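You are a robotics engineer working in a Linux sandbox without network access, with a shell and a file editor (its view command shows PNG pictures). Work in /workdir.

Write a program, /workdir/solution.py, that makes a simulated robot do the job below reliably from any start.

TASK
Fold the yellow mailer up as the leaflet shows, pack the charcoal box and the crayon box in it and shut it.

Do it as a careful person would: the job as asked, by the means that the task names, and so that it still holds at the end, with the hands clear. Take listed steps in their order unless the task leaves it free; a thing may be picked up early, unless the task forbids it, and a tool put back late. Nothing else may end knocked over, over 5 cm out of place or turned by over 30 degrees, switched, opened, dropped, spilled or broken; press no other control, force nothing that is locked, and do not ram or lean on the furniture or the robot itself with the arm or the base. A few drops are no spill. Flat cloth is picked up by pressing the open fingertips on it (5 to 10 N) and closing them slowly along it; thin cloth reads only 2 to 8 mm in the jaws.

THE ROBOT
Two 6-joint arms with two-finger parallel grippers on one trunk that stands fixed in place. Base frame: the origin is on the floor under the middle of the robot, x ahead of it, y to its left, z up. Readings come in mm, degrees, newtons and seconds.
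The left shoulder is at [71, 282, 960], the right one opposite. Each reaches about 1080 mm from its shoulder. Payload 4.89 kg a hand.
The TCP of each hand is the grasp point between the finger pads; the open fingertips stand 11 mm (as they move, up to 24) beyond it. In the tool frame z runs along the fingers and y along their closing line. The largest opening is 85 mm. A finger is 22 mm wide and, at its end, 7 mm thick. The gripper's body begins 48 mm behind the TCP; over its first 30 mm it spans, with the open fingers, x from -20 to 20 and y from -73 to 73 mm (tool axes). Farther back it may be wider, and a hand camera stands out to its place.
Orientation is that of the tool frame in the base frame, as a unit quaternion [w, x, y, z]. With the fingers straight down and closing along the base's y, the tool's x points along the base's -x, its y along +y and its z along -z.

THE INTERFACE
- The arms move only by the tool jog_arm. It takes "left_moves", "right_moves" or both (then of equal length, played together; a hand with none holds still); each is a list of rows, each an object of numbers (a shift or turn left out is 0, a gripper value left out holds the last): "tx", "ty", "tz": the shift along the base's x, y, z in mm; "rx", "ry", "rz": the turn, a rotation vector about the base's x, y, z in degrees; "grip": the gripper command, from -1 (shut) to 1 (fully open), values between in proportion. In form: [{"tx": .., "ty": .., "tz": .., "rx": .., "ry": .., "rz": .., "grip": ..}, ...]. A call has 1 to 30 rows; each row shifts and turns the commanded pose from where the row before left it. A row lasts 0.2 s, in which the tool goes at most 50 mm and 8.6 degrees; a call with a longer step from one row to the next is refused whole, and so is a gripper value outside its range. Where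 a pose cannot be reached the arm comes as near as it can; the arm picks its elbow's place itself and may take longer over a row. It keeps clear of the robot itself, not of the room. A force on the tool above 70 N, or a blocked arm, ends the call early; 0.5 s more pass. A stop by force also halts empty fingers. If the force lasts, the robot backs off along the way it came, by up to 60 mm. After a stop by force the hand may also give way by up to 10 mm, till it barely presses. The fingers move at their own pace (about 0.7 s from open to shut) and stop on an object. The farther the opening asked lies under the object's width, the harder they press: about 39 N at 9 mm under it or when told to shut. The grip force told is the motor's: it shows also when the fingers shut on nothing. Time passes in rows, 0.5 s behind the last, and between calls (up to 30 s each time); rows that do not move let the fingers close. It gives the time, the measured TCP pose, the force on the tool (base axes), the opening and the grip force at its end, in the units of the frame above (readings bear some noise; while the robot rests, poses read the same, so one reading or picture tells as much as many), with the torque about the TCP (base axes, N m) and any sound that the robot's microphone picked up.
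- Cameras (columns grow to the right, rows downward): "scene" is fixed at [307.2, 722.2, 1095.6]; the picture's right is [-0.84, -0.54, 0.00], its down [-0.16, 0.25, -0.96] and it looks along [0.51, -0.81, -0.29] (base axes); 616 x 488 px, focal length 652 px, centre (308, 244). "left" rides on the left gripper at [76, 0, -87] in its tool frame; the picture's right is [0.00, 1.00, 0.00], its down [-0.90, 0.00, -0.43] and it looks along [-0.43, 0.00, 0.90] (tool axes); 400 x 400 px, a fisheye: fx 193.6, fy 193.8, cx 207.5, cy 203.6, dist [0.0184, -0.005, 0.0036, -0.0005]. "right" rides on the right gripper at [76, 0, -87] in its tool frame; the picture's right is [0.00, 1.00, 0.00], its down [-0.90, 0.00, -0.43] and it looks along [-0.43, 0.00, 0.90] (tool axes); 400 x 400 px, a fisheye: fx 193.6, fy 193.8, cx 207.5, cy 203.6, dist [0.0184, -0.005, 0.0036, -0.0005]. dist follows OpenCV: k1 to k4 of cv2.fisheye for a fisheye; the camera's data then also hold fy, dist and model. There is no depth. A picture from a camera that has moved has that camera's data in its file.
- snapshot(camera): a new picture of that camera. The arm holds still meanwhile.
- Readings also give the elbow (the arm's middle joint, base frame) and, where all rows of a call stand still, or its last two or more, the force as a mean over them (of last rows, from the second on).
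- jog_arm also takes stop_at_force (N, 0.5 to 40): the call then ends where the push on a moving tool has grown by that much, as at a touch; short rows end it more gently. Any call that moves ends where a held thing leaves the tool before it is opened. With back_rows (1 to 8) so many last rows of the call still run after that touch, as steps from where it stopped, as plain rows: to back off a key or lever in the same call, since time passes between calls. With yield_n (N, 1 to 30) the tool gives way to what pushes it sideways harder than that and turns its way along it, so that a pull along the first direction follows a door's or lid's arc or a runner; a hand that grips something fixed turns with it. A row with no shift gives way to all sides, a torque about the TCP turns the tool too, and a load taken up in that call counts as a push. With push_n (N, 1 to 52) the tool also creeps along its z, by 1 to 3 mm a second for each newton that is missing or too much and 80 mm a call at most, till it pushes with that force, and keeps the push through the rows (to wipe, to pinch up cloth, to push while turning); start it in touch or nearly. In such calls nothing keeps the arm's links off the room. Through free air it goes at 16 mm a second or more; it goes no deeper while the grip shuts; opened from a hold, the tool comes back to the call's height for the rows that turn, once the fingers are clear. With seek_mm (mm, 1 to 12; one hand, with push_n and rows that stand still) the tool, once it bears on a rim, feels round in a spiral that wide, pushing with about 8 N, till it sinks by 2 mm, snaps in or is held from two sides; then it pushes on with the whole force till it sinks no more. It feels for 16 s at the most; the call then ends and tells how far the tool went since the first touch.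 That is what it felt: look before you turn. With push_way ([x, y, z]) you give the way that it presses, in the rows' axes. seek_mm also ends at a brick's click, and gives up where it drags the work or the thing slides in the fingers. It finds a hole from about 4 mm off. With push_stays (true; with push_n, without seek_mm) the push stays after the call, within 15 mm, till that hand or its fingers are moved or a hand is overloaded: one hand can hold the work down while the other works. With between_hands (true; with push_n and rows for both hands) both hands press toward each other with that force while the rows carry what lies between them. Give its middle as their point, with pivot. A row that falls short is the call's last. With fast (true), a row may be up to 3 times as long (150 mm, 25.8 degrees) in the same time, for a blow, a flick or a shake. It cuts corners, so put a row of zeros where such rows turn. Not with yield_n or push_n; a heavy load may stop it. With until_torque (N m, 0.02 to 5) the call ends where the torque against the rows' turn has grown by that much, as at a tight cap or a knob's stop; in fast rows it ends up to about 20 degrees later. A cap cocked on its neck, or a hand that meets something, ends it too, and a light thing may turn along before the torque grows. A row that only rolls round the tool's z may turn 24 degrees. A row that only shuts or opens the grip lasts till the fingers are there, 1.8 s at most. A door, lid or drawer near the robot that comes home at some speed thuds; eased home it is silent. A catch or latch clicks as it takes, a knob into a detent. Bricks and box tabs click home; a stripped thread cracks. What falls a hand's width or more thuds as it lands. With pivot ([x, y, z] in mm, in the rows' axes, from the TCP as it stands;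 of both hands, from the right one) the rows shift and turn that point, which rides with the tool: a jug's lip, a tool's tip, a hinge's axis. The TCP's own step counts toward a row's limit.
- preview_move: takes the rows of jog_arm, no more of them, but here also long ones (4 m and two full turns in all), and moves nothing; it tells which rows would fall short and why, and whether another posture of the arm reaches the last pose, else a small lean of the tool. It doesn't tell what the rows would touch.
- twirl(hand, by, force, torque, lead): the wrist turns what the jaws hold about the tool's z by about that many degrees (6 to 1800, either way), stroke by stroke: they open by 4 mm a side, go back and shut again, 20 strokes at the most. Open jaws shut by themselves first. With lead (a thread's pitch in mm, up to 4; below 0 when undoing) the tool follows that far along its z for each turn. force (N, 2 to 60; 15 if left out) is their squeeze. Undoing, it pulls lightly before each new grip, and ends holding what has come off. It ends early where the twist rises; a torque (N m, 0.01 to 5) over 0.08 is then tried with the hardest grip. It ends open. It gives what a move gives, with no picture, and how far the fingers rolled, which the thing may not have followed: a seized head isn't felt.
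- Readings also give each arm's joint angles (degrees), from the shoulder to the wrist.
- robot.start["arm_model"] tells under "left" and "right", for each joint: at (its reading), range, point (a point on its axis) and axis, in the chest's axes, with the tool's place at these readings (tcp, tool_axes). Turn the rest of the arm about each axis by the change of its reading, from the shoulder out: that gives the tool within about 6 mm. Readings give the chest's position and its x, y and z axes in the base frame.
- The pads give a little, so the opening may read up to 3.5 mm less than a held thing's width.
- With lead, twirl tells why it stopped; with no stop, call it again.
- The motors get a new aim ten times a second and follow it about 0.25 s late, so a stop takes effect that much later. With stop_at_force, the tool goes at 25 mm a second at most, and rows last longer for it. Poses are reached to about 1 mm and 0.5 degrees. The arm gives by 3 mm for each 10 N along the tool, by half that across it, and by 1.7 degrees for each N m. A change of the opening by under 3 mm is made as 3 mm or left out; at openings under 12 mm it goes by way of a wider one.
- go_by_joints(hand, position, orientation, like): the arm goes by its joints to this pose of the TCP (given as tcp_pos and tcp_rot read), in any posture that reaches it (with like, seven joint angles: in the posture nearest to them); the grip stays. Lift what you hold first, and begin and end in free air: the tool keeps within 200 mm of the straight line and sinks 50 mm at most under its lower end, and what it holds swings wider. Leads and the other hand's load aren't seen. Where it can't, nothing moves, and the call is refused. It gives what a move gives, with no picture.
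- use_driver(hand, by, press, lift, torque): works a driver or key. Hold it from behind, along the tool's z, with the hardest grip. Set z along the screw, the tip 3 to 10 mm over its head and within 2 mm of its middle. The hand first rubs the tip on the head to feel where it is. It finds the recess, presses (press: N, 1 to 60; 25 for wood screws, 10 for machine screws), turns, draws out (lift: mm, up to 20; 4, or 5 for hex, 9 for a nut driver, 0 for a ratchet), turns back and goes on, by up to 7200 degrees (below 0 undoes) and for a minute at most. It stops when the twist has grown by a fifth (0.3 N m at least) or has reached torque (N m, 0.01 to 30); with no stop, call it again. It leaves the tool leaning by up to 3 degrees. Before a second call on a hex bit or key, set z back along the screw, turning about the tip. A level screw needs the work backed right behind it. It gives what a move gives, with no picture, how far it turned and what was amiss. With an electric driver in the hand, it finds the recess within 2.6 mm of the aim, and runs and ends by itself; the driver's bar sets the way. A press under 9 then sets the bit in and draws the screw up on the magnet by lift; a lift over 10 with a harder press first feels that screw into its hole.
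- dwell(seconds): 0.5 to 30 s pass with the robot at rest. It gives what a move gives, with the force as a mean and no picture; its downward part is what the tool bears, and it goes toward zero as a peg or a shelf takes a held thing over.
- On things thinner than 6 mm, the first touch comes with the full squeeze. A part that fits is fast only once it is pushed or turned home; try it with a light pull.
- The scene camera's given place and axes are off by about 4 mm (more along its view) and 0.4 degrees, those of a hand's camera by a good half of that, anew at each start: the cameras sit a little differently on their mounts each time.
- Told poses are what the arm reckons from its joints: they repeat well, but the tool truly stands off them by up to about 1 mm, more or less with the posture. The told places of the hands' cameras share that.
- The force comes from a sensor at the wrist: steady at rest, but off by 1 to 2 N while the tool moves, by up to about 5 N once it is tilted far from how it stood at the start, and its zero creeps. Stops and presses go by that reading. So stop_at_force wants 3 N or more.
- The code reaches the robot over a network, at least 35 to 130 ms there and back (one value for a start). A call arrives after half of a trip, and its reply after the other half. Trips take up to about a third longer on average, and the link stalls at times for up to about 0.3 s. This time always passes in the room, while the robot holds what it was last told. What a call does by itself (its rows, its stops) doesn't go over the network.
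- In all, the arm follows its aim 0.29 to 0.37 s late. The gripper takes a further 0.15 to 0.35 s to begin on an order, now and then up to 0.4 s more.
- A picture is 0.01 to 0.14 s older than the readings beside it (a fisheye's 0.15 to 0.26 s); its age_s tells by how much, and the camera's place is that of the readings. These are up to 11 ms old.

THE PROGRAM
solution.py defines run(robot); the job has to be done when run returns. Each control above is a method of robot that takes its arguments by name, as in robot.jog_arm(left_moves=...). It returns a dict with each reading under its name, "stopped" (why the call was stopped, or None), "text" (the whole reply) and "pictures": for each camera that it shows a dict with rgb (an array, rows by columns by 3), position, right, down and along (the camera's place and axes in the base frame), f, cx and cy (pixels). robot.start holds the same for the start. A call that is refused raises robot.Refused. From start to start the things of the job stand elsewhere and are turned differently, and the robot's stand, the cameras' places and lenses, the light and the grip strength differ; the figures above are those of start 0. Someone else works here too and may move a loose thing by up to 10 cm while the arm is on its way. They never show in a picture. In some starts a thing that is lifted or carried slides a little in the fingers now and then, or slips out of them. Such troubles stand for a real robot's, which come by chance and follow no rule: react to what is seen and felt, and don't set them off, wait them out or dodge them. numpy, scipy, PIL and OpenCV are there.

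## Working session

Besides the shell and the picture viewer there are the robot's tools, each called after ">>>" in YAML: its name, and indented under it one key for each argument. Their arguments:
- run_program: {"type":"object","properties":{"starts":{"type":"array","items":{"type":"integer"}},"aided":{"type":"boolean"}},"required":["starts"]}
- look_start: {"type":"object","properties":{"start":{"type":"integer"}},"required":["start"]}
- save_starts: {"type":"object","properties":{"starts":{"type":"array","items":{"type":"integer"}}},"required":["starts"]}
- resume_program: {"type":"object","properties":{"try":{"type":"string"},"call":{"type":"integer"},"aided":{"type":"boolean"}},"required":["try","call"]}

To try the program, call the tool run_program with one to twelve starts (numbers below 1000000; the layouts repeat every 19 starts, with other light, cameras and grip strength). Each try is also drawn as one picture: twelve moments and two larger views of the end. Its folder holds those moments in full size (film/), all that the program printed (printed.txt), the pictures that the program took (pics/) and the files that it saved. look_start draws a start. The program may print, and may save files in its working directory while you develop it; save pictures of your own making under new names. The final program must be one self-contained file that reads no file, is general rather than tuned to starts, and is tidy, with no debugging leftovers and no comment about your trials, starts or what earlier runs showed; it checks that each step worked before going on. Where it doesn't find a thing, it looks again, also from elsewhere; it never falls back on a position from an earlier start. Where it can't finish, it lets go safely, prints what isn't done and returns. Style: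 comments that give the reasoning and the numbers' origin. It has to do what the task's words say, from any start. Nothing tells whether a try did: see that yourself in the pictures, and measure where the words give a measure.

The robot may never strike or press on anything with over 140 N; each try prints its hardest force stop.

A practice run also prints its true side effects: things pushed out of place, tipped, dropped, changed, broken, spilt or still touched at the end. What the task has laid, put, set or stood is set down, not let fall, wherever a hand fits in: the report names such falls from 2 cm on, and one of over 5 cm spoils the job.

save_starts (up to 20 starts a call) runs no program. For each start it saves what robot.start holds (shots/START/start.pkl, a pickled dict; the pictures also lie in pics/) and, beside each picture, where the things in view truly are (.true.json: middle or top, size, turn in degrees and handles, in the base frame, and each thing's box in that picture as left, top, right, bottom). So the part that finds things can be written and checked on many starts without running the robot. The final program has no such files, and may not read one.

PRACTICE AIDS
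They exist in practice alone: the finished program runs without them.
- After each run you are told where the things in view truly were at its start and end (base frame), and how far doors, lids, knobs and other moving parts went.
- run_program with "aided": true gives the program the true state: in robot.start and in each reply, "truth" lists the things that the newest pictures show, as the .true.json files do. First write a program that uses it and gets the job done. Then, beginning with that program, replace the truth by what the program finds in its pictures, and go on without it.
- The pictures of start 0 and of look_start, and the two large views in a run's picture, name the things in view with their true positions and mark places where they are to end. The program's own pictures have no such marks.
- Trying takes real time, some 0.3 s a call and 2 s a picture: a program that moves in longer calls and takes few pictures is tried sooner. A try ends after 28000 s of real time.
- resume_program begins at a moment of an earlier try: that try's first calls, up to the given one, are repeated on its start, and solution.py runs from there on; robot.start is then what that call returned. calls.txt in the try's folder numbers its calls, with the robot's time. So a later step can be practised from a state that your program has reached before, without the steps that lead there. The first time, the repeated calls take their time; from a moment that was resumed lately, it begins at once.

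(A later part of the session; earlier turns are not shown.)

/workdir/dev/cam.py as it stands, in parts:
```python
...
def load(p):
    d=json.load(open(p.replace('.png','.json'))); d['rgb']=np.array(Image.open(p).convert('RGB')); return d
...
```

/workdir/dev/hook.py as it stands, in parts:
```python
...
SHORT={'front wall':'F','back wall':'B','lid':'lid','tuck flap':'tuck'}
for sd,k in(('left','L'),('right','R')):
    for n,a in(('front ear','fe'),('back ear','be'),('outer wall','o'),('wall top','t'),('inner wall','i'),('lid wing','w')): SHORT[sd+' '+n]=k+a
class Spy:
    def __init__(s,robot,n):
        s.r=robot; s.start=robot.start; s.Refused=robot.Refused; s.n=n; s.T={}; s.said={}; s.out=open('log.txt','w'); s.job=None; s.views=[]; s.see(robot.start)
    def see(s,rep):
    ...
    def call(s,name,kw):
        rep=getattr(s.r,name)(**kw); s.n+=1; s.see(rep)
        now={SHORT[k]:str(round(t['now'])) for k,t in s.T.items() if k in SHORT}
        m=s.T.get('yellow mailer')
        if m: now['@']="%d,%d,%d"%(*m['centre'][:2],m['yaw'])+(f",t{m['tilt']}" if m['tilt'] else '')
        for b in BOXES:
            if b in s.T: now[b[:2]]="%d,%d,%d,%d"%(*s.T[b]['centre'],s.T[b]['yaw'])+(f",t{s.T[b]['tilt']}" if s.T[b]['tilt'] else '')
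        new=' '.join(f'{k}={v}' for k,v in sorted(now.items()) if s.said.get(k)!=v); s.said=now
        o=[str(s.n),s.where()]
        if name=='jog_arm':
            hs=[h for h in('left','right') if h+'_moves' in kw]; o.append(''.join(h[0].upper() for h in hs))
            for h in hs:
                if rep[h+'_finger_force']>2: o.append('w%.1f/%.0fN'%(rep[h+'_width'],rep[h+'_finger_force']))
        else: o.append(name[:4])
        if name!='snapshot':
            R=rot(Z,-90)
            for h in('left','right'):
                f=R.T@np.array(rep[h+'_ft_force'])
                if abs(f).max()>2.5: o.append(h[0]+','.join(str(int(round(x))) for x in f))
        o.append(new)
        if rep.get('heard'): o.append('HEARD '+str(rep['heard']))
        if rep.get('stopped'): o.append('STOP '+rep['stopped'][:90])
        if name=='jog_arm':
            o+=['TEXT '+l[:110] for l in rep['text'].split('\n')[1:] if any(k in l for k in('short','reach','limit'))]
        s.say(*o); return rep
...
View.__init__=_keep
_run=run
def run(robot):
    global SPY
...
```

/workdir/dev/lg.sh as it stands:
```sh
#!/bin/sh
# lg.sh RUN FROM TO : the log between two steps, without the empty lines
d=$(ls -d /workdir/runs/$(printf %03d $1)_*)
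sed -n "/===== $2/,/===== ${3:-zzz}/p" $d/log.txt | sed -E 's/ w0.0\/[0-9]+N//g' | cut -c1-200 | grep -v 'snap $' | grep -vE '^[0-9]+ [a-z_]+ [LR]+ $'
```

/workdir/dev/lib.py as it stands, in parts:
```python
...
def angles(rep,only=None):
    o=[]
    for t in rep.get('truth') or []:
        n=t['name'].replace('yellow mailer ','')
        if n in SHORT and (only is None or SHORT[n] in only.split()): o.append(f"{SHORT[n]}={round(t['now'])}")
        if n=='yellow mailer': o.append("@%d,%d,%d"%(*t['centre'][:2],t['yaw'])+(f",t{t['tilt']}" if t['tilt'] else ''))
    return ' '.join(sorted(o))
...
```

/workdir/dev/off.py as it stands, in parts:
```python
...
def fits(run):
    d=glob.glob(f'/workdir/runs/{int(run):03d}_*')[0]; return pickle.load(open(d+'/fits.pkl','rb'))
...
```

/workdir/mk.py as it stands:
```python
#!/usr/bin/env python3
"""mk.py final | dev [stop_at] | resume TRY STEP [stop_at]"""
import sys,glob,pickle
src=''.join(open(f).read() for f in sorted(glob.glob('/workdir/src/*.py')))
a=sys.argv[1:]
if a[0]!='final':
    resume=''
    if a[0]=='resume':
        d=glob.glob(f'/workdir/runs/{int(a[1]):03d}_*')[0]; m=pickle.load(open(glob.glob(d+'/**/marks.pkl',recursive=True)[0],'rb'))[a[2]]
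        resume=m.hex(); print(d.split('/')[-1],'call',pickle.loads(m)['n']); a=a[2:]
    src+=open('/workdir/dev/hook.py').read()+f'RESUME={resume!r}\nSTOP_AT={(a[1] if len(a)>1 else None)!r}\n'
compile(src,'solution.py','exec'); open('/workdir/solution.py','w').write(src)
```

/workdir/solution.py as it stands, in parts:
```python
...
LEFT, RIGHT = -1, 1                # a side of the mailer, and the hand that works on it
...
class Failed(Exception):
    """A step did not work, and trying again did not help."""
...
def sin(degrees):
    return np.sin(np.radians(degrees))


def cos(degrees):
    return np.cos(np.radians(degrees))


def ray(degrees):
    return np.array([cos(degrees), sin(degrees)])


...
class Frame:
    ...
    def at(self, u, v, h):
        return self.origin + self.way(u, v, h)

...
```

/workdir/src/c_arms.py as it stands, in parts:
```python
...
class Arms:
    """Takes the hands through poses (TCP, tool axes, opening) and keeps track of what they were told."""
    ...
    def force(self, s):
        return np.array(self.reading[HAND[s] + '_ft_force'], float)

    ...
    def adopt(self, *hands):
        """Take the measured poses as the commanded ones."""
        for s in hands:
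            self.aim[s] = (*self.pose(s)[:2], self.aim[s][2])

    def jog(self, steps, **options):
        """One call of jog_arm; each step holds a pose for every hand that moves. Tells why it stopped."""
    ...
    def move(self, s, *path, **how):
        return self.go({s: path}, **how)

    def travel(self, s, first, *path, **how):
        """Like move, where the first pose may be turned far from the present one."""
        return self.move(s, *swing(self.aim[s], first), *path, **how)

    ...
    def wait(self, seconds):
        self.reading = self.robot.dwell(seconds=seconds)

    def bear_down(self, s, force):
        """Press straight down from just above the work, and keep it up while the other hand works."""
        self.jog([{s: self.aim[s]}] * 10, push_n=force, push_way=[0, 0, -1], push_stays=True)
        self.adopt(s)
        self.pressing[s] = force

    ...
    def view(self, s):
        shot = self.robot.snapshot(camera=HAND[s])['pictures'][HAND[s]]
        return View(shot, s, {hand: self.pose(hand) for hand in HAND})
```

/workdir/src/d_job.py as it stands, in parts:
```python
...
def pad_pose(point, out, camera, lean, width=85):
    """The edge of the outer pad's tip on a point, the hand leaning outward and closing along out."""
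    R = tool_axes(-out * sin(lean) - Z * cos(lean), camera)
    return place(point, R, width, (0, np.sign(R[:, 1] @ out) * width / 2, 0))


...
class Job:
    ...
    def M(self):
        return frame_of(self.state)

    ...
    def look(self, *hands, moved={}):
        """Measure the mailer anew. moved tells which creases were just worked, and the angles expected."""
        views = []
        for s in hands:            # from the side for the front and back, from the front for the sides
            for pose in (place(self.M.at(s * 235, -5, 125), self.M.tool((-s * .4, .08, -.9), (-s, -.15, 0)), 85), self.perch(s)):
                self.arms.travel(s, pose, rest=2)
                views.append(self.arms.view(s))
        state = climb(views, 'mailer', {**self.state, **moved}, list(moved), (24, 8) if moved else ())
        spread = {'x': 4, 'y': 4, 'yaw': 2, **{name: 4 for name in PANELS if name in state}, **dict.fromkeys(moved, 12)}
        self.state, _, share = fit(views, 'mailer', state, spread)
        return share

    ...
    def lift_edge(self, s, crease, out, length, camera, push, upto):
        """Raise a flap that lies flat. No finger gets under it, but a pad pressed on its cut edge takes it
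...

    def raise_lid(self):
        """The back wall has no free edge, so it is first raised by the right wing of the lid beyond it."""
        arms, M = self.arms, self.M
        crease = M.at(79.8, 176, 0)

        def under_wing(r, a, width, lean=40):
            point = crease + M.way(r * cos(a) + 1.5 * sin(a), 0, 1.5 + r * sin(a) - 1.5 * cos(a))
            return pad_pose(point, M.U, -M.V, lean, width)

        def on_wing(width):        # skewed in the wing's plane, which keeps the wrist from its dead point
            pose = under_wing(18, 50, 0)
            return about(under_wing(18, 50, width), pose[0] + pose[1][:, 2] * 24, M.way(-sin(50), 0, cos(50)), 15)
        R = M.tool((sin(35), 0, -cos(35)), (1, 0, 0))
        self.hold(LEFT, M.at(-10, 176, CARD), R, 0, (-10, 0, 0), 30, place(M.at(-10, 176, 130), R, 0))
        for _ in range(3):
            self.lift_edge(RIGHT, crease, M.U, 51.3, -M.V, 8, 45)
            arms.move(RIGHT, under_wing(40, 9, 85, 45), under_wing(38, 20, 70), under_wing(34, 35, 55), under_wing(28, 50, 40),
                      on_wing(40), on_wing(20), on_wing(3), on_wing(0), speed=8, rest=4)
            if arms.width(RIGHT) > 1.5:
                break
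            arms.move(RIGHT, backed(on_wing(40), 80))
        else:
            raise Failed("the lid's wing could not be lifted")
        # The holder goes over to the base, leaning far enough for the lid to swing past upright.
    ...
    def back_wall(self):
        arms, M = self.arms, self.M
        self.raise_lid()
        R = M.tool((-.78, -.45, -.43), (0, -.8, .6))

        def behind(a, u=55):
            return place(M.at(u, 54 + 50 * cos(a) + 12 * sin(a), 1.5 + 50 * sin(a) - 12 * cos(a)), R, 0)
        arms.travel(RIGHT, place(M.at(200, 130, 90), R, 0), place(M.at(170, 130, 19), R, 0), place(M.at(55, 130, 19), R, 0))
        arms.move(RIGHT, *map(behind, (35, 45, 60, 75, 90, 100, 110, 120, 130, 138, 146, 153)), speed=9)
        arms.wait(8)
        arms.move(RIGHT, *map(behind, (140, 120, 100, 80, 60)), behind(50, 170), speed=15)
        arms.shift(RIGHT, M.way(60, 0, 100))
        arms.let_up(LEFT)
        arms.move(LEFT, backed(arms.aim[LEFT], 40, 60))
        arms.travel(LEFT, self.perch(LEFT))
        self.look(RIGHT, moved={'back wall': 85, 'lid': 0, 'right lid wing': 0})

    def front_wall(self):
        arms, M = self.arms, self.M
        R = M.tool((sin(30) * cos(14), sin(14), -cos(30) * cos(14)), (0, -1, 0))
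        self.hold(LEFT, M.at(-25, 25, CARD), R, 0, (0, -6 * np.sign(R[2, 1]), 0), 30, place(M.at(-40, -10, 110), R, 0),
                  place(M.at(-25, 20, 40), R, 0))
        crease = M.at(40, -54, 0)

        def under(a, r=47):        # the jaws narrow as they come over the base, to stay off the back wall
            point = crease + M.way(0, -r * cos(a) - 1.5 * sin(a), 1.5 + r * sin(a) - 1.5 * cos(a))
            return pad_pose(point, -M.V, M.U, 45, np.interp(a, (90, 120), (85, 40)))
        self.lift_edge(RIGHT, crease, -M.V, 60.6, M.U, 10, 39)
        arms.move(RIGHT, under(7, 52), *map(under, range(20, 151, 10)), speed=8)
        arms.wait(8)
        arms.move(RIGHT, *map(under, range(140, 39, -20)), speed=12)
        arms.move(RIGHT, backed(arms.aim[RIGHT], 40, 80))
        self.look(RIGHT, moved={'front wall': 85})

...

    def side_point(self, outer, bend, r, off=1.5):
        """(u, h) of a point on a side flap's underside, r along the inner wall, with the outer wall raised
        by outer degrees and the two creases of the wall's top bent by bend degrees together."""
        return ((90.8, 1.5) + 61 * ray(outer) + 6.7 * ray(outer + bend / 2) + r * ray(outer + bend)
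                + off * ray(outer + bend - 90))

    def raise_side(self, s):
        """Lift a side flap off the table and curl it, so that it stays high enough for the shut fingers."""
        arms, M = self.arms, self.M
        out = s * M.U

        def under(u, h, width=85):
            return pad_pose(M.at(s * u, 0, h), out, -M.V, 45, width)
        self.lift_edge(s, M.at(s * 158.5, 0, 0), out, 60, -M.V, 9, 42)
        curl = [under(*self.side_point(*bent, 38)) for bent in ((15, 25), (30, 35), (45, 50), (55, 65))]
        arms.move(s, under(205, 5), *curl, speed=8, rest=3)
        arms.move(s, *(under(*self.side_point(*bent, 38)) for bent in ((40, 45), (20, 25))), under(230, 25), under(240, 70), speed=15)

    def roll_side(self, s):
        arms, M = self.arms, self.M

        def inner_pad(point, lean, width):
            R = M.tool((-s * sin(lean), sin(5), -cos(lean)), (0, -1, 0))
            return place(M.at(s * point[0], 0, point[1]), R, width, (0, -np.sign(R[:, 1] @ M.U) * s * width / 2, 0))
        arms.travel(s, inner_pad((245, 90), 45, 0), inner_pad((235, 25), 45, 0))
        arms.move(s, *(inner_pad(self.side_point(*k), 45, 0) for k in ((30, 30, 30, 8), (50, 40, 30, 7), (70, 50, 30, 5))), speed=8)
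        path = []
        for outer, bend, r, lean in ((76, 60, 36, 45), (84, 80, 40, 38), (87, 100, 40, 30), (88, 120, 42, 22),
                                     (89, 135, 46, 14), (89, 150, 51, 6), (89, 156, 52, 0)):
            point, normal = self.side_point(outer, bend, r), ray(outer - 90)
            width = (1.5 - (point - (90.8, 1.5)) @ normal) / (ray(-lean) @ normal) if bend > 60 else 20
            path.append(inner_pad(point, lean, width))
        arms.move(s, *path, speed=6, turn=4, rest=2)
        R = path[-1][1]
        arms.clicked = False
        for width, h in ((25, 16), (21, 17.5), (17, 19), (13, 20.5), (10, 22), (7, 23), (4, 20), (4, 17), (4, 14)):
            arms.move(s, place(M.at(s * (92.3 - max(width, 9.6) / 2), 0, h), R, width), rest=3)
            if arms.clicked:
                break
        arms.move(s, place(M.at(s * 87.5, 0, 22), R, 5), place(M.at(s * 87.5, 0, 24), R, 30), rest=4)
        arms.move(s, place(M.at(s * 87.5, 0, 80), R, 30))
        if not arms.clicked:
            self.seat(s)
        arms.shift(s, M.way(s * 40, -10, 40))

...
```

```bash
cd /workdir && ls runs/029_start1 runs/028_start1 start0/pics; dev/lg.sh 28 back_wall pack_both | head -150
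```

```text
runs/028_start1:
calls.txt
film
film.png
fits.pkl
log.txt
marks.pkl
pics
printed.txt
solution.py

runs/029_start1:
calls.txt
film
film.png
fits.pkl
log.txt
marks.pkl
pics
printed.txt
solution.py

start0/pics:
000_left.json
000_left.png
000_right.json
000_right.png
000_scene.json
000_scene.png
===== back_wall 63
65 hold L l1,-8,30 
66 lift_edge R l1,-7,30 
67 lift_edge R l1,-7,30 r1,-1,5 
68 lift_edge R l1,-7,30 r9,-1,3 
69 lift_edge R l1,-6,30 r7,-1,5 Rw=43
70 lift_edge R l1,-7,30 Rw=17
71 raise_lid R w3.3/4N l1,-6,30 r0,4,3 @=646,5,-89 Rw=49
72 raise_lid L r0,0,5 Rw=48
73 raise_lid L r1,0,5 
74 hold L r0,0,5 
75 hold L l-4,0,31 r0,3,4 
76 raise_lid R w3.3/5N l-3,0,31 r-1,4,-1 @=646,4,-89 B=84 F=1 Rw=50 lid=4
77 raise_lid R w3.3/5N l-3,0,31 r4,4,-1 B=85 Rw=-19
78 raise_lid R w3.3/4N l-4,0,31 r-1,5,0 Rw=0
79 raise_lid R l-3,0,31 r0,4,2 B=79 Rw=4
80 raise_lid R l-4,0,31 r0,3,1 B=40
81 back_wall R l-3,0,31 
82 back_wall R l-3,0,31 r2,3,1 lid=0
83 back_wall R l-3,-1,31 r1,14,8 B=140 Rbe=-10 lid=-4
84 back_wall dwel l-3,-1,31 r1,13,9 @=645,4,-89 Rbe=-11
85 back_wall R l-3,-1,31 r2,3,2 B=81 Lbe=-1 Rbe=-1 lid=1
86 back_wall R l-4,-1,31 
88 back_wall L r2,3,1 
89 look L r2,3,1 
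   FIT mailer 0.92 646.3,4.2,270.7 err 1.3,0.2,-0.3 B=80(-2) lid=3(+2) Rw=5(+2)
===== front_wall 92
94 hold L l-1,-5,30 @=646,4,-89
95 lift_edge R l-1,-5,30 
96 lift_edge R l-1,-4,30 r0,0,6 
97 lift_edge R l-1,-5,29 r0,-7,4 
98 lift_edge R l-1,-3,29 r0,-7,2 
99 lift_edge R l-2,-1,29 r2,-9,2 @=647,4,-89
100 lift_edge R l-2,-1,29 r2,-8,2 
101 lift_edge R l-2,-1,29 r3,-10,2 
102 lift_edge R l-1,1,28 r2,-10,2 @=648,4,-89 F=36
103 lift_edge R l-2,1,28 r-3,1,0 F=12
104 front_wall R w42.5/3N l-1,2,29 r-3,-8,6 F=139 Lfe=-8 Rfe=-8
105 front_wall dwel l-1,2,28 r-2,-6,5 @=649,4,-89 F=140 Lfe=-11 Rfe=-11
106 front_wall R l-2,1,29 r-3,1,0 F=83 Lfe=-1 Rfe=-1
107 front_wall R l-1,1,29 r-3,1,0 
108 look R l-1,1,29 
   FIT mailer 0.93 649.4,3.7,271.4 err 0.4,-0.3,0.4 F=178(+95) B=79(-2) lid=4(+3)
===== first_ears 109
```

View /workdir/start0/pics/000_scene.png

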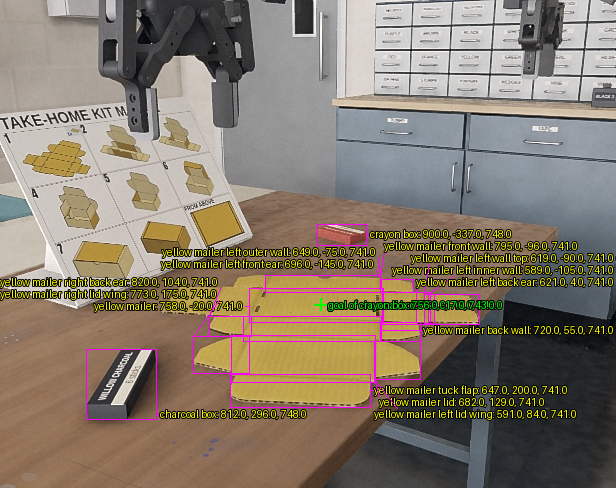

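```bash
cd /workdir && dev/lg.sh 29 front_wall pack_both | head -170
```

```text
===== front_wall 97
99 hold L l0,-5,30 @=646,3,-89
100 lift_edge R l0,-4,30 @=647,3,-89
101 lift_edge R l0,-4,30 r0,-1,6 
102 lift_edge R l0,-4,29 r1,-6,3 
103 lift_edge R l0,-3,29 r0,-8,4 
104 lift_edge R l-1,-2,30 @=648,3,-89 F=0
105 lift_edge R l-1,-1,29 r-3,1,0 
106 front_wall R l-1,-1,30 r-3,0,0 
107 front_wall dwel l-1,-1,30 r-3,0,0 
108 front_wall R l-1,-1,30 
109 front_wall R l-1,-1,30 r-3,1,1 
110 look R l-1,-1,30 
112 look R l0,-1,30 
   FIT mailer 0.97 648.7,3.5,270.9 err 0.7,0.5,-0.1 F=-3(-3) B=80(-1) lid=1(+1) Rw=4(-0)
===== first_ears 113
114 sweep R l0,-1,29 
115 sweep R l0,0,29 
116 sweep dwel l0,-1,30 
117 sweep R l0,0,29 
118 sweep R l0,-1,30 
119 sweep R l0,0,30 B=75 Rbe=151
120 sweep dwel l0,0,30 
121 sweep R l0,0,29 Rbe=88
122 look R l0,0,29 
124 look R l0,-1,30 
   FIT mailer 0.95 648.7,3.6,270.8 err 0.7,0.6,-0.2 F=-2(-2) B=76(+1) lid=-2(-2) Rfe=-4(-4) Rbe=85(-3) Rw=2(-2)
   FIT mailer 0.97 648.3,2.7,271.1 err 0.3,-0.3,0.1 F=-1(-1) B=74(-0) lid=0(+1) Rfe=-2(-2) Rbe=85(-3) Rw=1(-2)
===== second_ears 132
134 hold R r2,-6,24 
135 sweep L r1,-6,24 
136 sweep L l3,1,2 r2,-6,24 
137 sweep dwel l3,1,2 r1,-6,24 
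138 sweep L r2,-5,24 
139 sweep L r1,-5,24 
140 sweep L r2,-6,24 Lbe=154
141 sweep dwel r2,-5,24 B=74 Lbe=153
142 sweep L l3,1,2 r1,-5,24 Lbe=88
143 look L r1,-5,24 
145 look L r2,-5,24 
   FIT mailer 0.98 648.5,2.8,271.1 err 0.5,-0.2,0.1 F=-1(-1) B=72(-1) lid=2(+2) Lfe=-0(-0) Lbe=71(-17) Rfe=-1(-1)
===== first_side 146
147 nudge L r2,-7,26 
148 nudge L r2,-6,26 
149 nudge L r2,-6,26 
150 nudge L l4,3,3 r3,-4,23 
151 nudge L l4,3,3 r3,-4,23 B=89
152 nudge L l5,3,2 r3,-4,23 B=82
153 lift_edge L r3,-5,26 
154 lift_edge L l-2,-1,9 r3,-4,25 
155 lift_edge L l-7,0,5 r3,-4,25 
156 lift_edge L l-10,1,3 r3,-5,26 
157 lift_edge L l-10,1,6 r3,-4,25 Li=26 Lt=14
158 lift_edge L r3,-5,26 Li=8 Lt=0
159 raise_side L r3,-4,26 Li=15 Lo=73 Lt=7
160 raise_side L r3,-5,26 Li=10 Lo=34 Lt=1
161 look L r3,-4,26 
163 look L r3,-4,26 
   FIT mailer 0.63 649.8,2.7,271.4 err 1.8,-0.3,0.4 B=82(-0) lid=0(+1) Lfe=8(+8) Lo=32(-3) Lt=-0(-2) Li=16(+7)
165 roll_side L r3,-4,25 
166 roll_side L r2,-4,25 @=648,4,-89 Li=12 Lo=84 Lt=4
167 roll_side L w30.4/2N l-2,1,4 r3,-4,26 B=80 Lbe=95 Li=88 Lo=91 Lt=68
168 roll_side L w26.4/2N l-3,1,3 r2,-4,25 Lbe=94 Li=95 Lt=66
169 roll_side L w22.0/3N l-4,1,0 r3,-4,25 Lbe=92 Li=100 Lo=90
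170 roll_side L w18.7/3N l-3,1,-2 r3,-4,25 @=649,4,-89 Lbe=91 Li=104 Lt=65
171 roll_side L w12.8/4N l-5,2,-2 r3,-4,25 @=649,3,-89 B=81 Lbe=90 Li=114 Lt=62
172 roll_side L w11.2/3N l-4,2,-3 r3,-4,26 Li=117 Lt=60
173 roll_side L w9.2/6N l-6,0,-3 r3,-4,26 Li=119
174 roll_side L w9.2/12N l-7,-2,2 r3,-3,25 
175 roll_side L w9.2/12N l-8,-4,9 r3,-3,25 
176 roll_side L w9.2/12N l-9,-5,15 r3,-2,25 Lt=61
177 roll_side L r3,-3,25 Lbe=89 Li=106 Lo=89 Lt=57
178 roll_side L r3,-3,25 Lbe=88 Li=71 Lo=51 Lt=36
179 seat L r3,-3,25 Li=81 Lo=43 Lt=40
180 seat L l1,-2,10 r2,-3,25 Lbe=90 Lo=44
181 seat L l1,-4,16 r3,-3,24 Lbe=91
182 seat L l2,-5,22 r2,-2,24 B=82 Lbe=94 Li=82 Lo=45
183 seat L l2,-5,26 r2,-2,24 Lbe=95 Lt=39
184 seat L l3,-6,33 r2,-2,24 B=83 Lbe=96 Li=83
185 seat L l3,-8,37 r2,-1,23 @=649,4,-89 B=84 Lbe=99 Lo=46
186 seat L l4,-8,43 r1,-2,25 Lbe=100 Li=85 Lt=37
187 seat L r1,-3,24 B=82 Lbe=88 Li=73 Lo=45 Lt=36
188 roll_side L r1,-4,26 Li=71
189 look L r1,-3,25 
191 look L r1,-3,25 
   FIT mailer 0.42 652.3,3.6,270.9 err 3.3,-0.4,-0.1 F=89(+89) B=84(+2) lid=-1(-0) Lfe=12(+12) Lo=95(+51) Lt=114(+78) Li=143(+72)
193 leave R @=648,3,-89 B=81
   FIT mailer 0.59 649.0,3.8,271.0 err 1.0,0.8,0.0 F=90(+90) B=80(-1) lid=1(+1) Lo=96(+51) Lt=106(+71) Li=135(+64) Rfe=-3(-3) Rw=3(-1)
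===== second_side 199
201 hold L l-1,-7,24 
202 nudge R l-1,-7,24 r3,3,2 
203 nudge R l-1,-7,24 r2,4,1 B=89
204 nudge R l-1,-6,24 r2,3,1 B=82
205 lift_edge R l0,-7,24 
206 lift_edge R l-1,-6,24 r1,-2,7 @=649,3,-89
207 lift_edge R l-1,-6,24 r7,2,2 
208 lift_edge R l-1,-6,24 r11,0,2 
209 lift_edge R l-1,-6,24 r9,2,2 
210 lift_edge R l-1,-6,24 r8,0,4 Ri=26 Rt=14
211 lift_edge R l-2,-6,24 Ri=8 Rt=0
212 raise_side R l-1,-6,24 Ri=14 Ro=73 Rt=6
213 raise_side R l-1,-6,24 Ri=9 Ro=34 Rt=1
214 look R l-1,-6,24 
216 look R l-1,-5,24 
   FIT mailer 0.58 647.2,3.7,271.6 err -1.8,0.7,0.6 B=81(-1) lid=-0(+0) Rfe=3(+3) Ro=33(-1) Rt=12(+11) Ri=-2(-11) Rw=2(-2)
218 roll_side R l1,-5,25 
219 roll_side R l0,-5,26 Ri=12 Ro=82 Rt=4
220 roll_side R l1,-5,25 B=81 Rbe=93 Ri=81 Ro=90 Rt=73 STOP stopped in row 20 (right hand): the held thing left the tool; the commanded pose is now th
221 roll_side R l1,-5,25 Rbe=90 Ri=82 Ro=89
222 roll_side R w24.4/3N l1,-4,25 Rbe=91 Ri=89 Ro=90
223 roll_side R w21.6/3N l0,-5,26 Rbe=90 Ri=93 Ro=89
224 roll_side R w15.6/3N l-1,-4,25 r4,-1,2 @=649,4,-89 Ri=105 Ro=90 Rt=66
225 roll_side R w14.1/2N l-1,-4,25 Ri=107
226 roll_side R w10.3/2N l-1,-4,25 Ri=112 Rt=67 STOP stopped in row 4 (right hand): the held thing left the tool; the commanded pose is now the
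227 roll_side R l-1,-4,25 B=82
228 roll_side R w9.7/10N l-1,-4,25 Ri=113
229 roll_side R w9.2/13N l-1,-4,25 r0,-1,6 
230 roll_side R w9.2/13N l-1,-3,25 r1,-3,12 
231 roll_side R w9.2/13N l-1,-3,24 r1,-4,17 Ri=112 Rt=68
232 roll_side R l-1,-4,25 Rbe=89 Ri=101 Ro=89 Rt=64
233 roll_side R l-1,-4,25 Rbe=87 Ri=67 Ro=50 Rt=41
234 seat R l-1,-4,25 Ri=73 Ro=49 Rt=43
235 seat R l-1,-4,25 r0,-3,7 Rbe=88 Ri=75 Rt=44
236 seat R l0,-3,25 r0,-3,12 Rbe=89
237 seat R l0,-2,24 r-1,-5,18 Rbe=90
238 seat R l-1,-2,24 r-1,-5,24 Rbe=91
239 seat R l0,-2,24 r-1,-6,28 B=83 Rbe=92 Ri=76 Ro=50
240 seat R l0,-1,24 r-1,-7,34 B=84 Rbe=95
241 seat R l0,-1,23 r-2,-9,38 Rbe=96
242 seat R l-1,-4,25 B=82 Rbe=88 Ri=67 Ro=48 Rt=41
243 roll_side R l-1,-3,25 
244 look R l-1,-4,25 
246 look R l0,-3,25 
   FIT mailer 0.32 649.8,4.4,271.7 err 0.8,0.4,0.7 B=81(-0) lid=0(+1) Ro=66(+18) Rt=104(+64) Ri=102(+35) Rw=2(-2)
248 leave L B=81
   FIT mailer 0.46 650.1,3.8,271.2 err 1.1,-0.2,0.2 F=90(+90) B=80(-1) lid=1(+1) Lbe=75(-13) Lo=97(+53) Lt=105(+70) Li=134(+63) Rfe=2(+2) Ro=67(+19) Rt=104(+64) Ri=102(+35) Rw=3(-0)
===== pack_both 258
```

```bash
cd /workdir && cat dev/fold.py; python3 - <<'E'
import pickle
f=pickle.load(open('runs/029_start1/fits.pkl','rb'))
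t=f[-1]['truth']
for k in ('yellow mailer','right inner wall','front wall'): print(k,t[k])
E
```

```text
def clear(b,*hands,h=190):
    """back out along the fingers, then up"""
    paths={}
    for k in hands:
        p,R,w=b.cmd[k]; q=p+Z*12; r=q-R[:,2]*40
        paths[k]=[(q,R,w),(r,R,w),(np.r_[r[:2],max(r[2],TABLE+h)],R,w)]
    b.go(**paths)
def hold(b,s,u,v,tilt,slim=True,force=30,back=0):
    M=b.M; h=HAND[s]
    z=(-s*sin(tilt)*cos(back),sin(back),-cos(tilt)*cos(back))
    R=M.fr(z,(-s,0,0) if slim else (0,-1,0))
    at=(-10,0,0) if slim else (0,-6*np.sign(R[2,1]),0)
    b.travel(h,[place(M.p(u,v,130),R,0,at),place(M.p(u,v,8),R,0,at)])
    b.move(h,[place(M.p(u,v,-3),R,0,at)],speed=6,rest=2)
    b.press(h,-Z,force)
def pad_pose(point,out,side,tilt,w=85):
    """pad A's tip edge on point; A is the finger on the `out` side, the hand leans outward by tilt"""
    R=frame(-out*sin(tilt)-Z*cos(tilt),side)
    return place(point,R,w,(0,np.sign(R[:,1]@out)*w/2,0))
def lift_edge(b,h,hinge,out,length,side,push=8,upto=45):
    P=lambda r,hh,tilt=6:pad_pose(hinge+out*r+Z*hh,out,side,tilt)
    b.travel(h,[P(length+7,130),P(length+7,8)])
    b.move(h,[P(length+7,-.3)],rest=2,speed=4)
    b.shift(h,-out*9,speed=4,rest=2)
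    b.press(h,-out,push+1,stiff=2.4,most=8); b.log('edge',h,'')
    p=b.cmd[h][0]-P(0,0)[0]; r=p@out; h0=p[2]; print('   r,h0',r.round(1),h0.round(1))
    b.move(h,[P(r*cos(a),h0+1+r*sin(a)) for a in np.arange(3,upto+1,3)],speed=5)
    b.log('lifted',h)
    b.move(h,[P(r*cos(upto)+12,r*sin(upto)+8),P(length+14,r*sin(upto),20),P(length+12,6,45)])
    b.log('let go')
def back_wall(b):
    M=b.M
    hold(b,-1,-10,176,35)
    hinge=M.p(79.8,176,0)
    lift_edge(b,'right',hinge,M.U,48.7,-M.V,push=7)
    W=lambda r,a,w,tilt=40:pad_pose(hinge+M.U*(r*cos(a)+1.5*sin(a))+Z*(1.5+r*sin(a)-1.5*cos(a)),M.U,-M.V,tilt,w)
    n=-M.U*sin(50)+Z*cos(50); piv=W(18,50,0)[0]+W(18,50,0)[1][:,2]*24
    def S(pose):
        Q=rot(n,15); return (piv+Q@(pose[0]-piv),Q@pose[1],pose[2])
    b.move('right',[W(40,9,85,45),W(38,20,70),W(34,35,55),W(28,50,40),S(W(18,50,40)),S(W(18,50,20)),S(W(18,50,3))],speed=8,rest=2)
    p,R,w=b.cmd['right']; b.move('right',[(p,R,0)],rest=2); b.log('pinched %.1f'%b.last['right_width'],'right')
    clear(b,'left',h=100)
    Rh=M.fr((0,sin(48),-cos(48)),(0,-1,0))
    b.travel('left',[place(M.p(0,-40,100),Rh,85,(10,0,0)),place(M.p(0,-40,8),Rh,85,(10,0,0))])
    b.move('left',[place(M.p(0,-40,-3),Rh,85,(10,0,0))],speed=6,rest=2); b.press('left',-Z,32); b.log('hold','left')
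    axis=M.p(0,54,1.5)
    b.move('right',[(axis+rot(M.U,a)@(p-axis),rot(M.U,a)@R,0) for a in range(4,89,4)],speed=10); b.log('raised','right')
    b.snap('scene')
    p,R,w=b.cmd['right']; b.move('right',[(p,R,25)],rest=2); b.move('right',[(p-R[:,2]*50,R,25),(p+M.U*130,R,0)]); b.log('let go')
    R=M.fr((-.78,-.45,-.43),(0,-.8,.6))
    def T(a,u=55,t=50,off=12):
        return place(M.p(u,54+t*cos(a)+off*sin(a),1.5+t*sin(a)-off*cos(a)),R,0)
    b.travel('right',[place(M.p(200,130,90),R,0),place(M.p(170,130,19),R,0),place(M.p(55,130,19),R,0)]); b.log('under','right')
    b.snap('scene')
    b.move('right',[T(a) for a in (35,45,60,75,90)],speed=10); b.log('90','right')
    b.move('right',[T(a) for a in(100,110,120,130,138)],speed=8,rest=2); b.log('138','right')
    for a in(146,153,160): b.move('right',[T(a)],speed=8,rest=2); b.log(a,'right')
    b.snap('scene')
    b.r.dwell(seconds=10); b.n+=1
    b.move('right',[T(a) for a in(140,120,100,80,60)]+[T(50,170)],speed=15); b.log('free','right')
    clear(b,'left','right')
    b.snap('scene'); b.log('end')
def front_wall(b):
    M=b.M
    hold(b,-1,-25,25,30,slim=False,back=14)
    hinge=M.p(40,-54,0)
    lift_edge(b,'right',hinge,-M.V,60,M.U,push=9,upto=39)
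    T=lambda a,r=47,w=85:pad_pose(hinge-M.V*(r*cos(a)+1.5*sin(a))+Z*(1.5+r*sin(a)-1.5*cos(a)),-M.V,M.U,45,w)
    b.move('right',[T(7,52)]+[T(a) for a in np.arange(20,91,10)]+[T(a,w=w) for a,w in((100,70),(110,55),(120,40),(130,40),(140,40))],speed=8,rest=2); b.log('140','right')
    for a in(148,156): b.move('right',[T(a,w=40)],speed=8,rest=2); b.log(a,'right')
    b.snap('scene'); b.r.dwell(seconds=10); b.n+=1
    b.move('right',[T(a,w=w) for a,w in((140,40),(120,40),(100,70),(80,85),(60,85),(40,85))],speed=12); b.log('free')
    clear(b,'right')
    b.snap('scene'); b.log('end')
def ear(b,s,e,phi=84,top=160,wait=4):
    M=b.M; h=HAND[s]
    def E(a,r=34,off=0,back=0):
        t=M.d(0,e*cos(phi),sin(phi)); n=M.d(0,-e*sin(phi),cos(phi))
        d=s*M.U*cos(a)+n*sin(a); m=s*M.U*sin(a)-n*cos(a)
        psi=np.interp(a,(0,90,150),(-5,0,18 if e>0 else 5))
        R=M.fr((-s*sin(45)*cos(psi),e*sin(45)*sin(psi),-cos(45)),(0,-1,0))
        p=M.p(s*87.5,e*54,1.5)+t*11+d*r+m*(1.5+off+11*abs(m@R[:,0])+6.5*abs(m@R[:,1]))
        p[2]=TABLE+13
        return place(p-R[:,2]*back,R,0)
    b.travel(h,[E(-10,40,6,150),E(-10,40,6,40),E(-10,40,6)]); b.log('behind',h)
    for seg in((0,15,30,45,60,75,90),(105,120,135),(148,top)):
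        b.move(h,[E(a) for a in seg],speed=9,rest=2); b.log(seg[-1],h)
    b.snap('scene'); b.r.dwell(seconds=wait); b.n+=1
    b.move(h,[E(a) for a in(140,120,100,80,65)]+[E(65,back=130)],speed=20); b.log('free',h)
def hold_in(b,s,force=25):
    M=b.M; h=HAND[s]; R=M.fr((-s*sin(15),sin(4),-1),(s,0,0)); P=lambda up:place(M.p(s*28,-2,3)+Z*up,R,0,(10,0,0))
    b.travel(h,[place(M.p(s*60,-25,220),R,0),P(70),P(4)]); b.log('in',h)
    b.move(h,[P(-4)],speed=5,rest=2); b.press(h,-Z,force); b.log('hold',h)
def side(b,s):
    M=b.M; h=HAND[s]; out=s*M.U; hinge=M.p(s*158.5,0,0)
    def A(u,hh,lean,w):
        return pad_pose(M.p(s*u,0,hh),out,-M.V,lean,w)
    b.travel(h,[A(224,130,6,85),A(224,8,6,85)]); b.move(h,[A(224,-.3,6,85)],speed=4,rest=2)
    b.shift(h,-out*11,speed=4,rest=2); b.press(h,-out,9,stiff=2.4,most=8); b.log('edge',h)
    r=(b.cmd[h][0]-A(158.5,0,6,85)[0])@out; print('r',r)
    for seg in(range(3,22,3),range(24,43,3)):
        b.move(h,[A(158.5+r*cos(a),.7+r*sin(a),6,85) for a in seg],speed=5); b.log('lift',h)
    b.move(h,[A(215,45,6,85),A(226,30,25,85),A(226,5,45,85)]); b.log('let go')
    def Q(c1,g,r):
        e=lambda a:np.array([cos(a),sin(a)])
        return np.array([90.8,1.5])+61*e(c1)+6.7*e(c1+g/2)+r*e(c1+g)+1.5*e(c1+g-90)
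    b.move(h,[A(205,5,45,85)],speed=8)
    for c in((15,25),(30,35),(45,50),(55,65)):
        b.move(h,[A(*Q(*c,38),45,85)],speed=8); b.log(c,h)
    b.move(h,[A(*Q(*c,38),45,85) for c in((40,45),(20,25))]+[A(230,25,45,85),A(230,25,45,0)],speed=15,rest=2); b.log('rest')
    b.snap('scene')
def roll(b,s):
    M=b.M; h=HAND[s]; out=s*M.U
    e=lambda a:np.array([cos(a),sin(a)])
    Q=lambda c1,g,r,off=1.5:np.array([90.8,1.5])+61*e(c1)+6.7*e(c1+g/2)+r*e(c1+g)+off*e(c1+g-90)
    def B(q,lean,w):
        R=M.fr((-s*sin(lean),sin(5),-cos(lean)),(0,-1,0))
        return place(M.p(s*q[0],0,q[1]),R,w,(0,-np.sign(R[:,1]@out)*w/2,0))
    b.move(h,[B(Q(*k),45,0) for k in((30,30,30,8),(50,40,30,7),(70,50,30,5))],speed=8)
    path=[]
    for c1,g,r,lean in((76,60,36,45),(84,80,40,38),(87,100,40,30),(88,120,42,22),(89,135,46,14),(89,150,51,6),(89,156,52,0)):
        q=Q(c1,g,r)
        # pad A's tip on the outer wall's face
        n=e(c1-90); w=(1.5-(q-[90.8,1.5])@n)/(e(-lean)@n) if g>60 else 20
        path.append(B(q,lean,w))
    b.move(h,path,speed=6,turn=4,rest=2); R=path[-1][1]
    print(q,w); b.snap(h); b.snap('scene'); b.log('seen',h)
    for w,hh in((25,16),(21,17.5),(17,19),(13,20.5),(10,22),(7,23),(4,20),(4,17),(4,14),(4,11)):
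        b.move(h,[place(M.p(s*(92.3-max(w,9.6)/2),0,hh),R,w)],rest=3); b.log((w,hh,b.last[h+'_width'],b.last[h+'_finger_force']),h); heard(b)
        if b.last.get('heard'): print(repr(b.last['heard'])); break
def let_go(b,s):
    M=b.M; h=HAND[s]; R=b.cmd[h][1]
    b.move(h,[place(M.p(s*87.5,0,22),R,5)]); b.move(h,[place(M.p(s*87.5,0,24),R,30)],rest=4); b.log('open',h)
    b.move(h,[place(M.p(s*87.5,0,90),R,30),place(M.p(s*170,-30,190),R,30)])
def heard(b):
    for l in b.last['text'].split('\n'):
        if any(k in l for k in('sound','click','heard')): print('   ',l[:120])
def nudge(b,s,e,angs=(92,),wait=3):
    M=b.M; h=HAND[s]
    R=M.fr((-s*.78,-e*.45,-.43),(0,-.8,.6)) if e>0 else M.fr((-s*.5,.45,-.74),(0,-1,0))
    def T(a,u=62,t=48):
        m=M.d(0,e*sin(a),-cos(a))
        return place(M.p(s*u,e*(54+t*cos(a)),1.5+t*sin(a))+m*(1.5+11*abs(m@R[:,0])+6.5*abs(m@R[:,1])),R,0)
    p=T(55)
    b.travel(h,[(p[0]-R[:,2]*90+Z*60,R,0),(p[0]-R[:,2]*90,R,0),p])
    for a in angs:
        b.move(h,[T(a)],speed=6,rest=5*wait); b.log(('nudge',a),h)
        b.move(h,[T(60)],speed=8,rest=3); b.log('back')
    b.move(h,[(p[0]-R[:,2]*90,R,0),(p[0]-R[:,2]*90+Z*60,R,0)])
yellow mailer {'name': 'yellow mailer', 'centre': [641.0, -28.0, 742.0], 'size': [181.0, 108.0, 3.0], 'yaw': -92.0, 'tilt': 0, 'foot_top_z': [740.0, 743.0], 'n': 325}
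right inner wall {'name': 'yellow mailer right inner wall', 'centre': [637.0, -132.0, 807.0], 'handles': [[638.0, -112.0, 816.0]], 'moves': 'turns', 'axis': [-1.0, 0.03, 0.0], 'pivot': [636.0, -160.0, 794.0], 'now': 66.3, 'shut_open': [90.0, 0.0], 'n': 325}
front wall {'name': 'yellow mailer front wall', 'centre': [565.0, 2.0, 742.0], 'moves': 'turns', 'axis': [-0.02, 1.0, 0.0], 'pivot': [595.0, 3.0, 741.0], 'now': 0.0, 'shut_open': [90.0, 0.0], 'n': 291}
```

```bash
cd /workdir && python3 - <<'E'
import re
p='src/d_job.py'; s=open(p).read()
a=s.index("    def lift_edge("); b=s.index("    def raise_lid(")
s=s[:a]+'''    def lift_edge(self, s, crease, out, length, camera, upto):
        """Raise a flap that lies flat. No finger gets under it, but a pad pressed on its cut edge takes it
        along by friction, on an arc round the crease. The hand ends low beside the sprung-back flap."""
        arms = self.arms

        def pad(r, h, lean=6):
            return pad_pose(crease + out * r + Z * h, out, camera, lean)
        arms.travel(s, pad(length + 6, 110), pad(length + 6, 8), rest=2)
        arms.adopt(s)
        # The crease takes 3 N at the edge and the pads' friction is about 0.55, so 9 N will do as a rule.
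        for push in (9, 12, 15):
            zero = arms.force(s)
            arms.move(s, pad(length + 6, -2), speed=4, rest=3)
            floor = -2 + np.clip((arms.force(s) - zero)[2] / arms.STIFFNESS - .3, 0, 3)
            arms.move(s, pad(length + 6, floor), pad(length - 1, floor), speed=4)
            arc = [pad((length - 1) * cos(a), floor + length * sin(a)) for a in (0, 0, 0, 0, 0, *range(3, 28, 3))]
            arms.push_along(s, arc, -out, push + zero @ out)
            # Where the edge has slipped off, the push has run on through the air.
            if (arms.aim[s][0] - arc[-1][0]) @ out > -9:
                break
            arms.move(s, pad(length + 8, 35), pad(length + 6, 8), rest=2)
            arms.adopt(s)
        else:
            raise Failed('a flap could not be lifted off the table')
        # From here on a level push is enough. The pad lags the edge, which slides up on it.
        arms.move(s, *(pad(length * cos(a), length * sin(a) - (a - 27) / 4) for a in range(33, upto + 1, 3)), speed=5, rest=2)
        arms.move(s, pad(length * cos(upto) + 20, length * sin(upto) - 4), pad(length + 13, length * sin(upto) - 12, 22),
                  pad(length + 12, 6, 45), rest=1)
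        arms.adopt(s)

'''+s[b:]
s=s.replace("self.lift_edge(RIGHT, crease, M.U, 51.3, -M.V, 8, 45)","self.lift_edge(RIGHT, crease, M.U, 51.3, -M.V, 48)")
s=s.replace("self.lift_edge(RIGHT, crease, -M.V, 60.6, M.U, 10, 39)","self.lift_edge(RIGHT, crease, -M.V, 60.6, M.U, 48)")
s=s.replace("self.lift_edge(s, M.at(s * 158.5, 0, 0), out, 60, -M.V, 9, 42)","self.lift_edge(s, M.at(s * 158.5, 0, 0), out, 60, -M.V, 60)")
s=s.replace("arms.wait(8)","arms.wait(30)")
s=s.replace('''                self.arms.travel(s, pose, rest=2)
                views.append(self.arms.view(s))
        state = climb''','''                self.arms.travel(s, pose, rest=2)
                self.arms.adopt(s)
                views.append(self.arms.view(s))
        state = climb''')
a=s.index("    def side_point("); b=s.index("    def raise_side(")
s=s[:a]+'''    def side_point(self, outer, top, inner, r, off=1.5):
        """(u, h) of a point on a side flap's underside, r along the inner wall, with its three creases at these angles."""
        way = outer + top + inner
        return (90.8, 1.5) + 61 * ray(outer) + 6.7 * ray(outer + top) + r * ray(way) + off * ray(way - 90)

'''+s[b:]
s=s.replace("for bent in ((15, 25), (30, 35), (45, 50), (55, 65))]","for bent in ((15, 12, 13), (30, 17, 18), (45, 25, 25), (55, 32, 33))]")
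s=s.replace("for bent in ((40, 45), (20, 25)))","for bent in ((40, 22, 23), (20, 12, 13)))")
a=s.index("        arms.move(s, *(inner_pad(self.side_point(*k), 45, 0)"); b=s.index("        R = path[-1][1]")
s=s[:a]+'''        arms.move(s, *(inner_pad(self.side_point(*k), 45, 0) for k in ((30, 15, 15, 28, 8), (50, 15, 20, 25, 7), (72, 15, 20, 22, 5))), speed=8)

        def astride(top, inner, r, lean):      # the other pad's tip lies on the outer wall
            point = self.side_point(89.5, top, inner, r)
            return inner_pad(point, lean, (92.8 - point[0]) / cos(lean))
        arms.move(s, astride(20, 15, 22, 45), astride(45, 20, 16, 45), astride(70, 25, 13, 45), astride(90, 28, 12, 43),
                  astride(112, 30, 12, 38), speed=5, turn=4, rest=8)
        path = [astride(100, 46, 22, 25), astride(97, 54, 38, 12), astride(92, 62, 52, 0)]
        arms.move(s, *path, speed=6, turn=4, rest=2)
'''+s[b:]
open(p,'w').write(s)
p='src/c_arms.py'; s=open(p).read()
s=s.replace('''    def bear_down(self, s, force):''','''    def push_along(self, s, path, way, force):
        """One row for each pose of the path, while the hand keeps up a push along way."""
        self.jog([{s: pose} for pose in path], push_n=float(force), push_way=list(map(float, way)))
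        self.adopt(s)

    def bear_down(self, s, force):''')
open(p,'w').write(s)
p='dev/hook.py'; s=open(p).read()
s=s.replace('''        new=' '.join(''','''        for sd,k in(('left','L'),('right','R')):
            a=[s.T.get(sd+' '+n,{}).get('now') for n in('outer wall','wall top','inner wall')]
            if None not in a and sum(a)>235:
                q=(90.8,1.5)+61*ray(a[0])+6.7*ray(a[0]+a[1])+62.5*ray(sum(a)); now[k+'tab']='%.1f,%.1f'%tuple(q)
        new=' '.join(''')
s=s.replace('''_run=run
''','''_go=Arms.go
def _split(self,paths,rest=0,**how):
    f=sys._getframe(1); names=[]
    while f: names.append(f.f_code.co_name); f=f.f_back
    n=len(next(iter(paths.values())))
    if not(set(SPLIT)&set(names[:3])) or n>9 or 'travel' in names[:3] or names[0]=='go': return _go(self,paths,rest=rest,**how)
    for i in range(n): r=_go(self,{s:p[i:i+1] for s,p in paths.items()},rest=rest if i==n-1 else 0,**how)
    return r
Arms.go=_split
_run=run
''')
open(p,'w').write(s)
p='mk.py'; s=open(p).read()
s=s.replace("import sys,glob,pickle","import sys,glob,pickle,os").replace("f'RESUME={resume!r}\\n","f'SPLIT={os.environ.get(\"SPLIT\",\"\").split()!r}\\nRESUME={resume!r}\\n")
open(p,'w').write(s)
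E
SPLIT=roll_side ./mk.py resume 29 back_wall pack_both; tail -4 solution.py | cut -c1-100
```

```text
029_start1 call 63
        print('calls',SPY.n,'real %.0fs'%(time.time()-t0),list(marks)[-1])
SPLIT=['roll_side']
RESUME='8004953c040000000000007d94288c016e944b3f8c0473746570948c096261636b5f77616c6c948c036a6f62947d
STOP_AT='pack_both'
```

>>> resume_program:
  try: "029_start1"
  call: 63
  aided: true

```text
start 1: the program ran to its end; ended at 700 s after 211 calls; force stops 0; side effects: none; picture: runs/030_start1/film.png
truly, at the start (base frame, mm): yellow mailer middle [630.0, 72.0, 741.0], turned -80.0 degrees; charcoal box middle [792.0, 329.0, 748.0], turned 64.0 degrees; yellow mailer inside top [634.0, 73.0, 743.0], turned -80.0 degrees; crayon box middle [685.0, -235.0, 748.0], turned 79.0 degrees; yellow mailer right inner wall middle [662.0, -114.0, 741.0], turned to 0.0 degrees (shut 90.0, open 0.0); yellow mailer right wall top middle [657.0, -81.0, 741.0], turned to 0.0 degrees (shut 90.0, open 0.0); yellow mailer right outer wall middle [651.0, -48.0, 741.0], turned to -0.0 degrees (shut 90.0, open 0.0); yellow mailer right front ear middle [567.0, -52.0, 741.0], turned to -0.0 degrees (shut 90.0, open 0.0); yellow mailer right back ear middle [731.0, -24.0, 741.0], turned to 0.0 degrees (shut 90.0, open 0.0); yellow mailer left inner wall middle [599.0, 258.0, 741.0], turned to 0.0 degrees (shut 90.0, open 0.0); yellow mailer right lid wing middle [813.0, 0.0, 741.0], turned to 0.0 degrees (shut 90.0, open 0.0); yellow mailer left wall top middle [604.0, 225.0, 741.0], turned to 0.0 degrees (shut 90.0, open 0.0); yellow mailer front wall middle [548.0, 58.0, 741.0], turned to 0.0 degrees (shut 90.0, open 0.0); yellow mailer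 back wall middle [714.0, 86.0, 741.0], turned to -0.0 degrees (shut 90.0, open 0.0); yellow mailer left outer wall middle [610.0, 192.0, 741.0], turned to -0.0 degrees (shut 90.0, open 0.0); yellow mailer left front ear middle [530.0, 167.0, 741.0], turned to -0.0 degrees (shut 90.0, open 0.0)
truly, at the end (base frame, mm): yellow mailer middle [649.0, 3.0, 741.0], turned -89.0 degrees; charcoal box middle [691.0, 387.0, 748.0], turned -1.0 degrees; yellow mailer inside top [653.0, 3.0, 743.0], turned -89.0 degrees; crayon box middle [688.0, -379.0, 748.0], turned 0.0 degrees; yellow mailer right wall top middle [652.0, -126.0, 793.0], turned to 32.0 degrees (shut 90.0, open 0.0); yellow mailer left wall top middle [646.0, 132.0, 793.0], turned to 30.9 degrees (shut 90.0, open 0.0); yellow mailer right inner wall middle [651.0, -98.0, 804.0], turned to 80.2 degrees (shut 90.0, open 0.0); yellow mailer left inner wall middle [646.0, 104.0, 804.0], turned to 81.2 degrees (shut 90.0, open 0.0); yellow mailer right lid wing middle [719.0, -97.0, 854.0], turned to 3.3 degrees (shut 90.0, open 0.0); yellow mailer left lid wing middle [716.0, 106.0, 854.0], turned to 0.1 degrees (shut 90.0, open 0.0); yellow mailer right outer wall middle [651.0, -107.0, 766.0], turned to 51.5 degrees (shut 90.0, open 0.0); yellow mailer left outer wall middle [646.0, 113.0, 765.0], turned to 51.3 degrees (shut 90.0, open 0.0); yellow mailer right back ear middle [685.0, -85.0, 774.0], turned to 86.8 degrees (shut 90.0, open 0.0); yellow mailer left back ear middle [681.0, 91.0, 774.0], turned to 89.4 degrees (shut 90.0, open 0.0); yellow mailer right front ear middle [568.0, -110.0, 742.0], turned to 0.0 degrees (shut 90.0, open 0.0); yellow mailer left front ear middle [563.0, 112.0, 742.0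], turned to 0.0 degrees (shut 90.0, open 0.0)
truly, parts that move: yellow mailer right inner wall turns from 90 (shut) to 0 (open) degrees: 0 at the start, 0 to 136.4 on the way, 80.2 at the end; yellow mailer right wall top turns from 90 (shut) to 0 (open) degrees: 0 at the start, -0.1 to 59.7 on the way, 32 at the end; yellow mailer right outer wall turns from 90 (shut) to 0 (open) degrees: -0 at the start, -0 to 90.5 on the way, 51.5 at the end; yellow mailer right front ear turns from 90 (shut) to 0 (open) degrees: -0 at the start, -0 to -0 on the way, 0 at the end; yellow mailer right back ear turns from 90 (shut) to 0 (open) degrees: 0 at the start, -10.6 to 150 on the way, 86.8 at the end; yellow mailer left inner wall turns from 90 (shut) to 0 (open) degrees: 0 at the start, 0 to 137.7 on the way, 81.2 at the end; yellow mailer right lid wing turns from 90 (shut) to 0 (open) degrees: 0 at the start, -19.1 to 50.2 on the way, 3.3 at the end; yellow mailer left wall top turns from 90 (shut) to 0 (open) degrees: 0 at the start, -0.1 to 59.2 on the way, 30.9 at the end
calls 274 real 1042s pack_both
```

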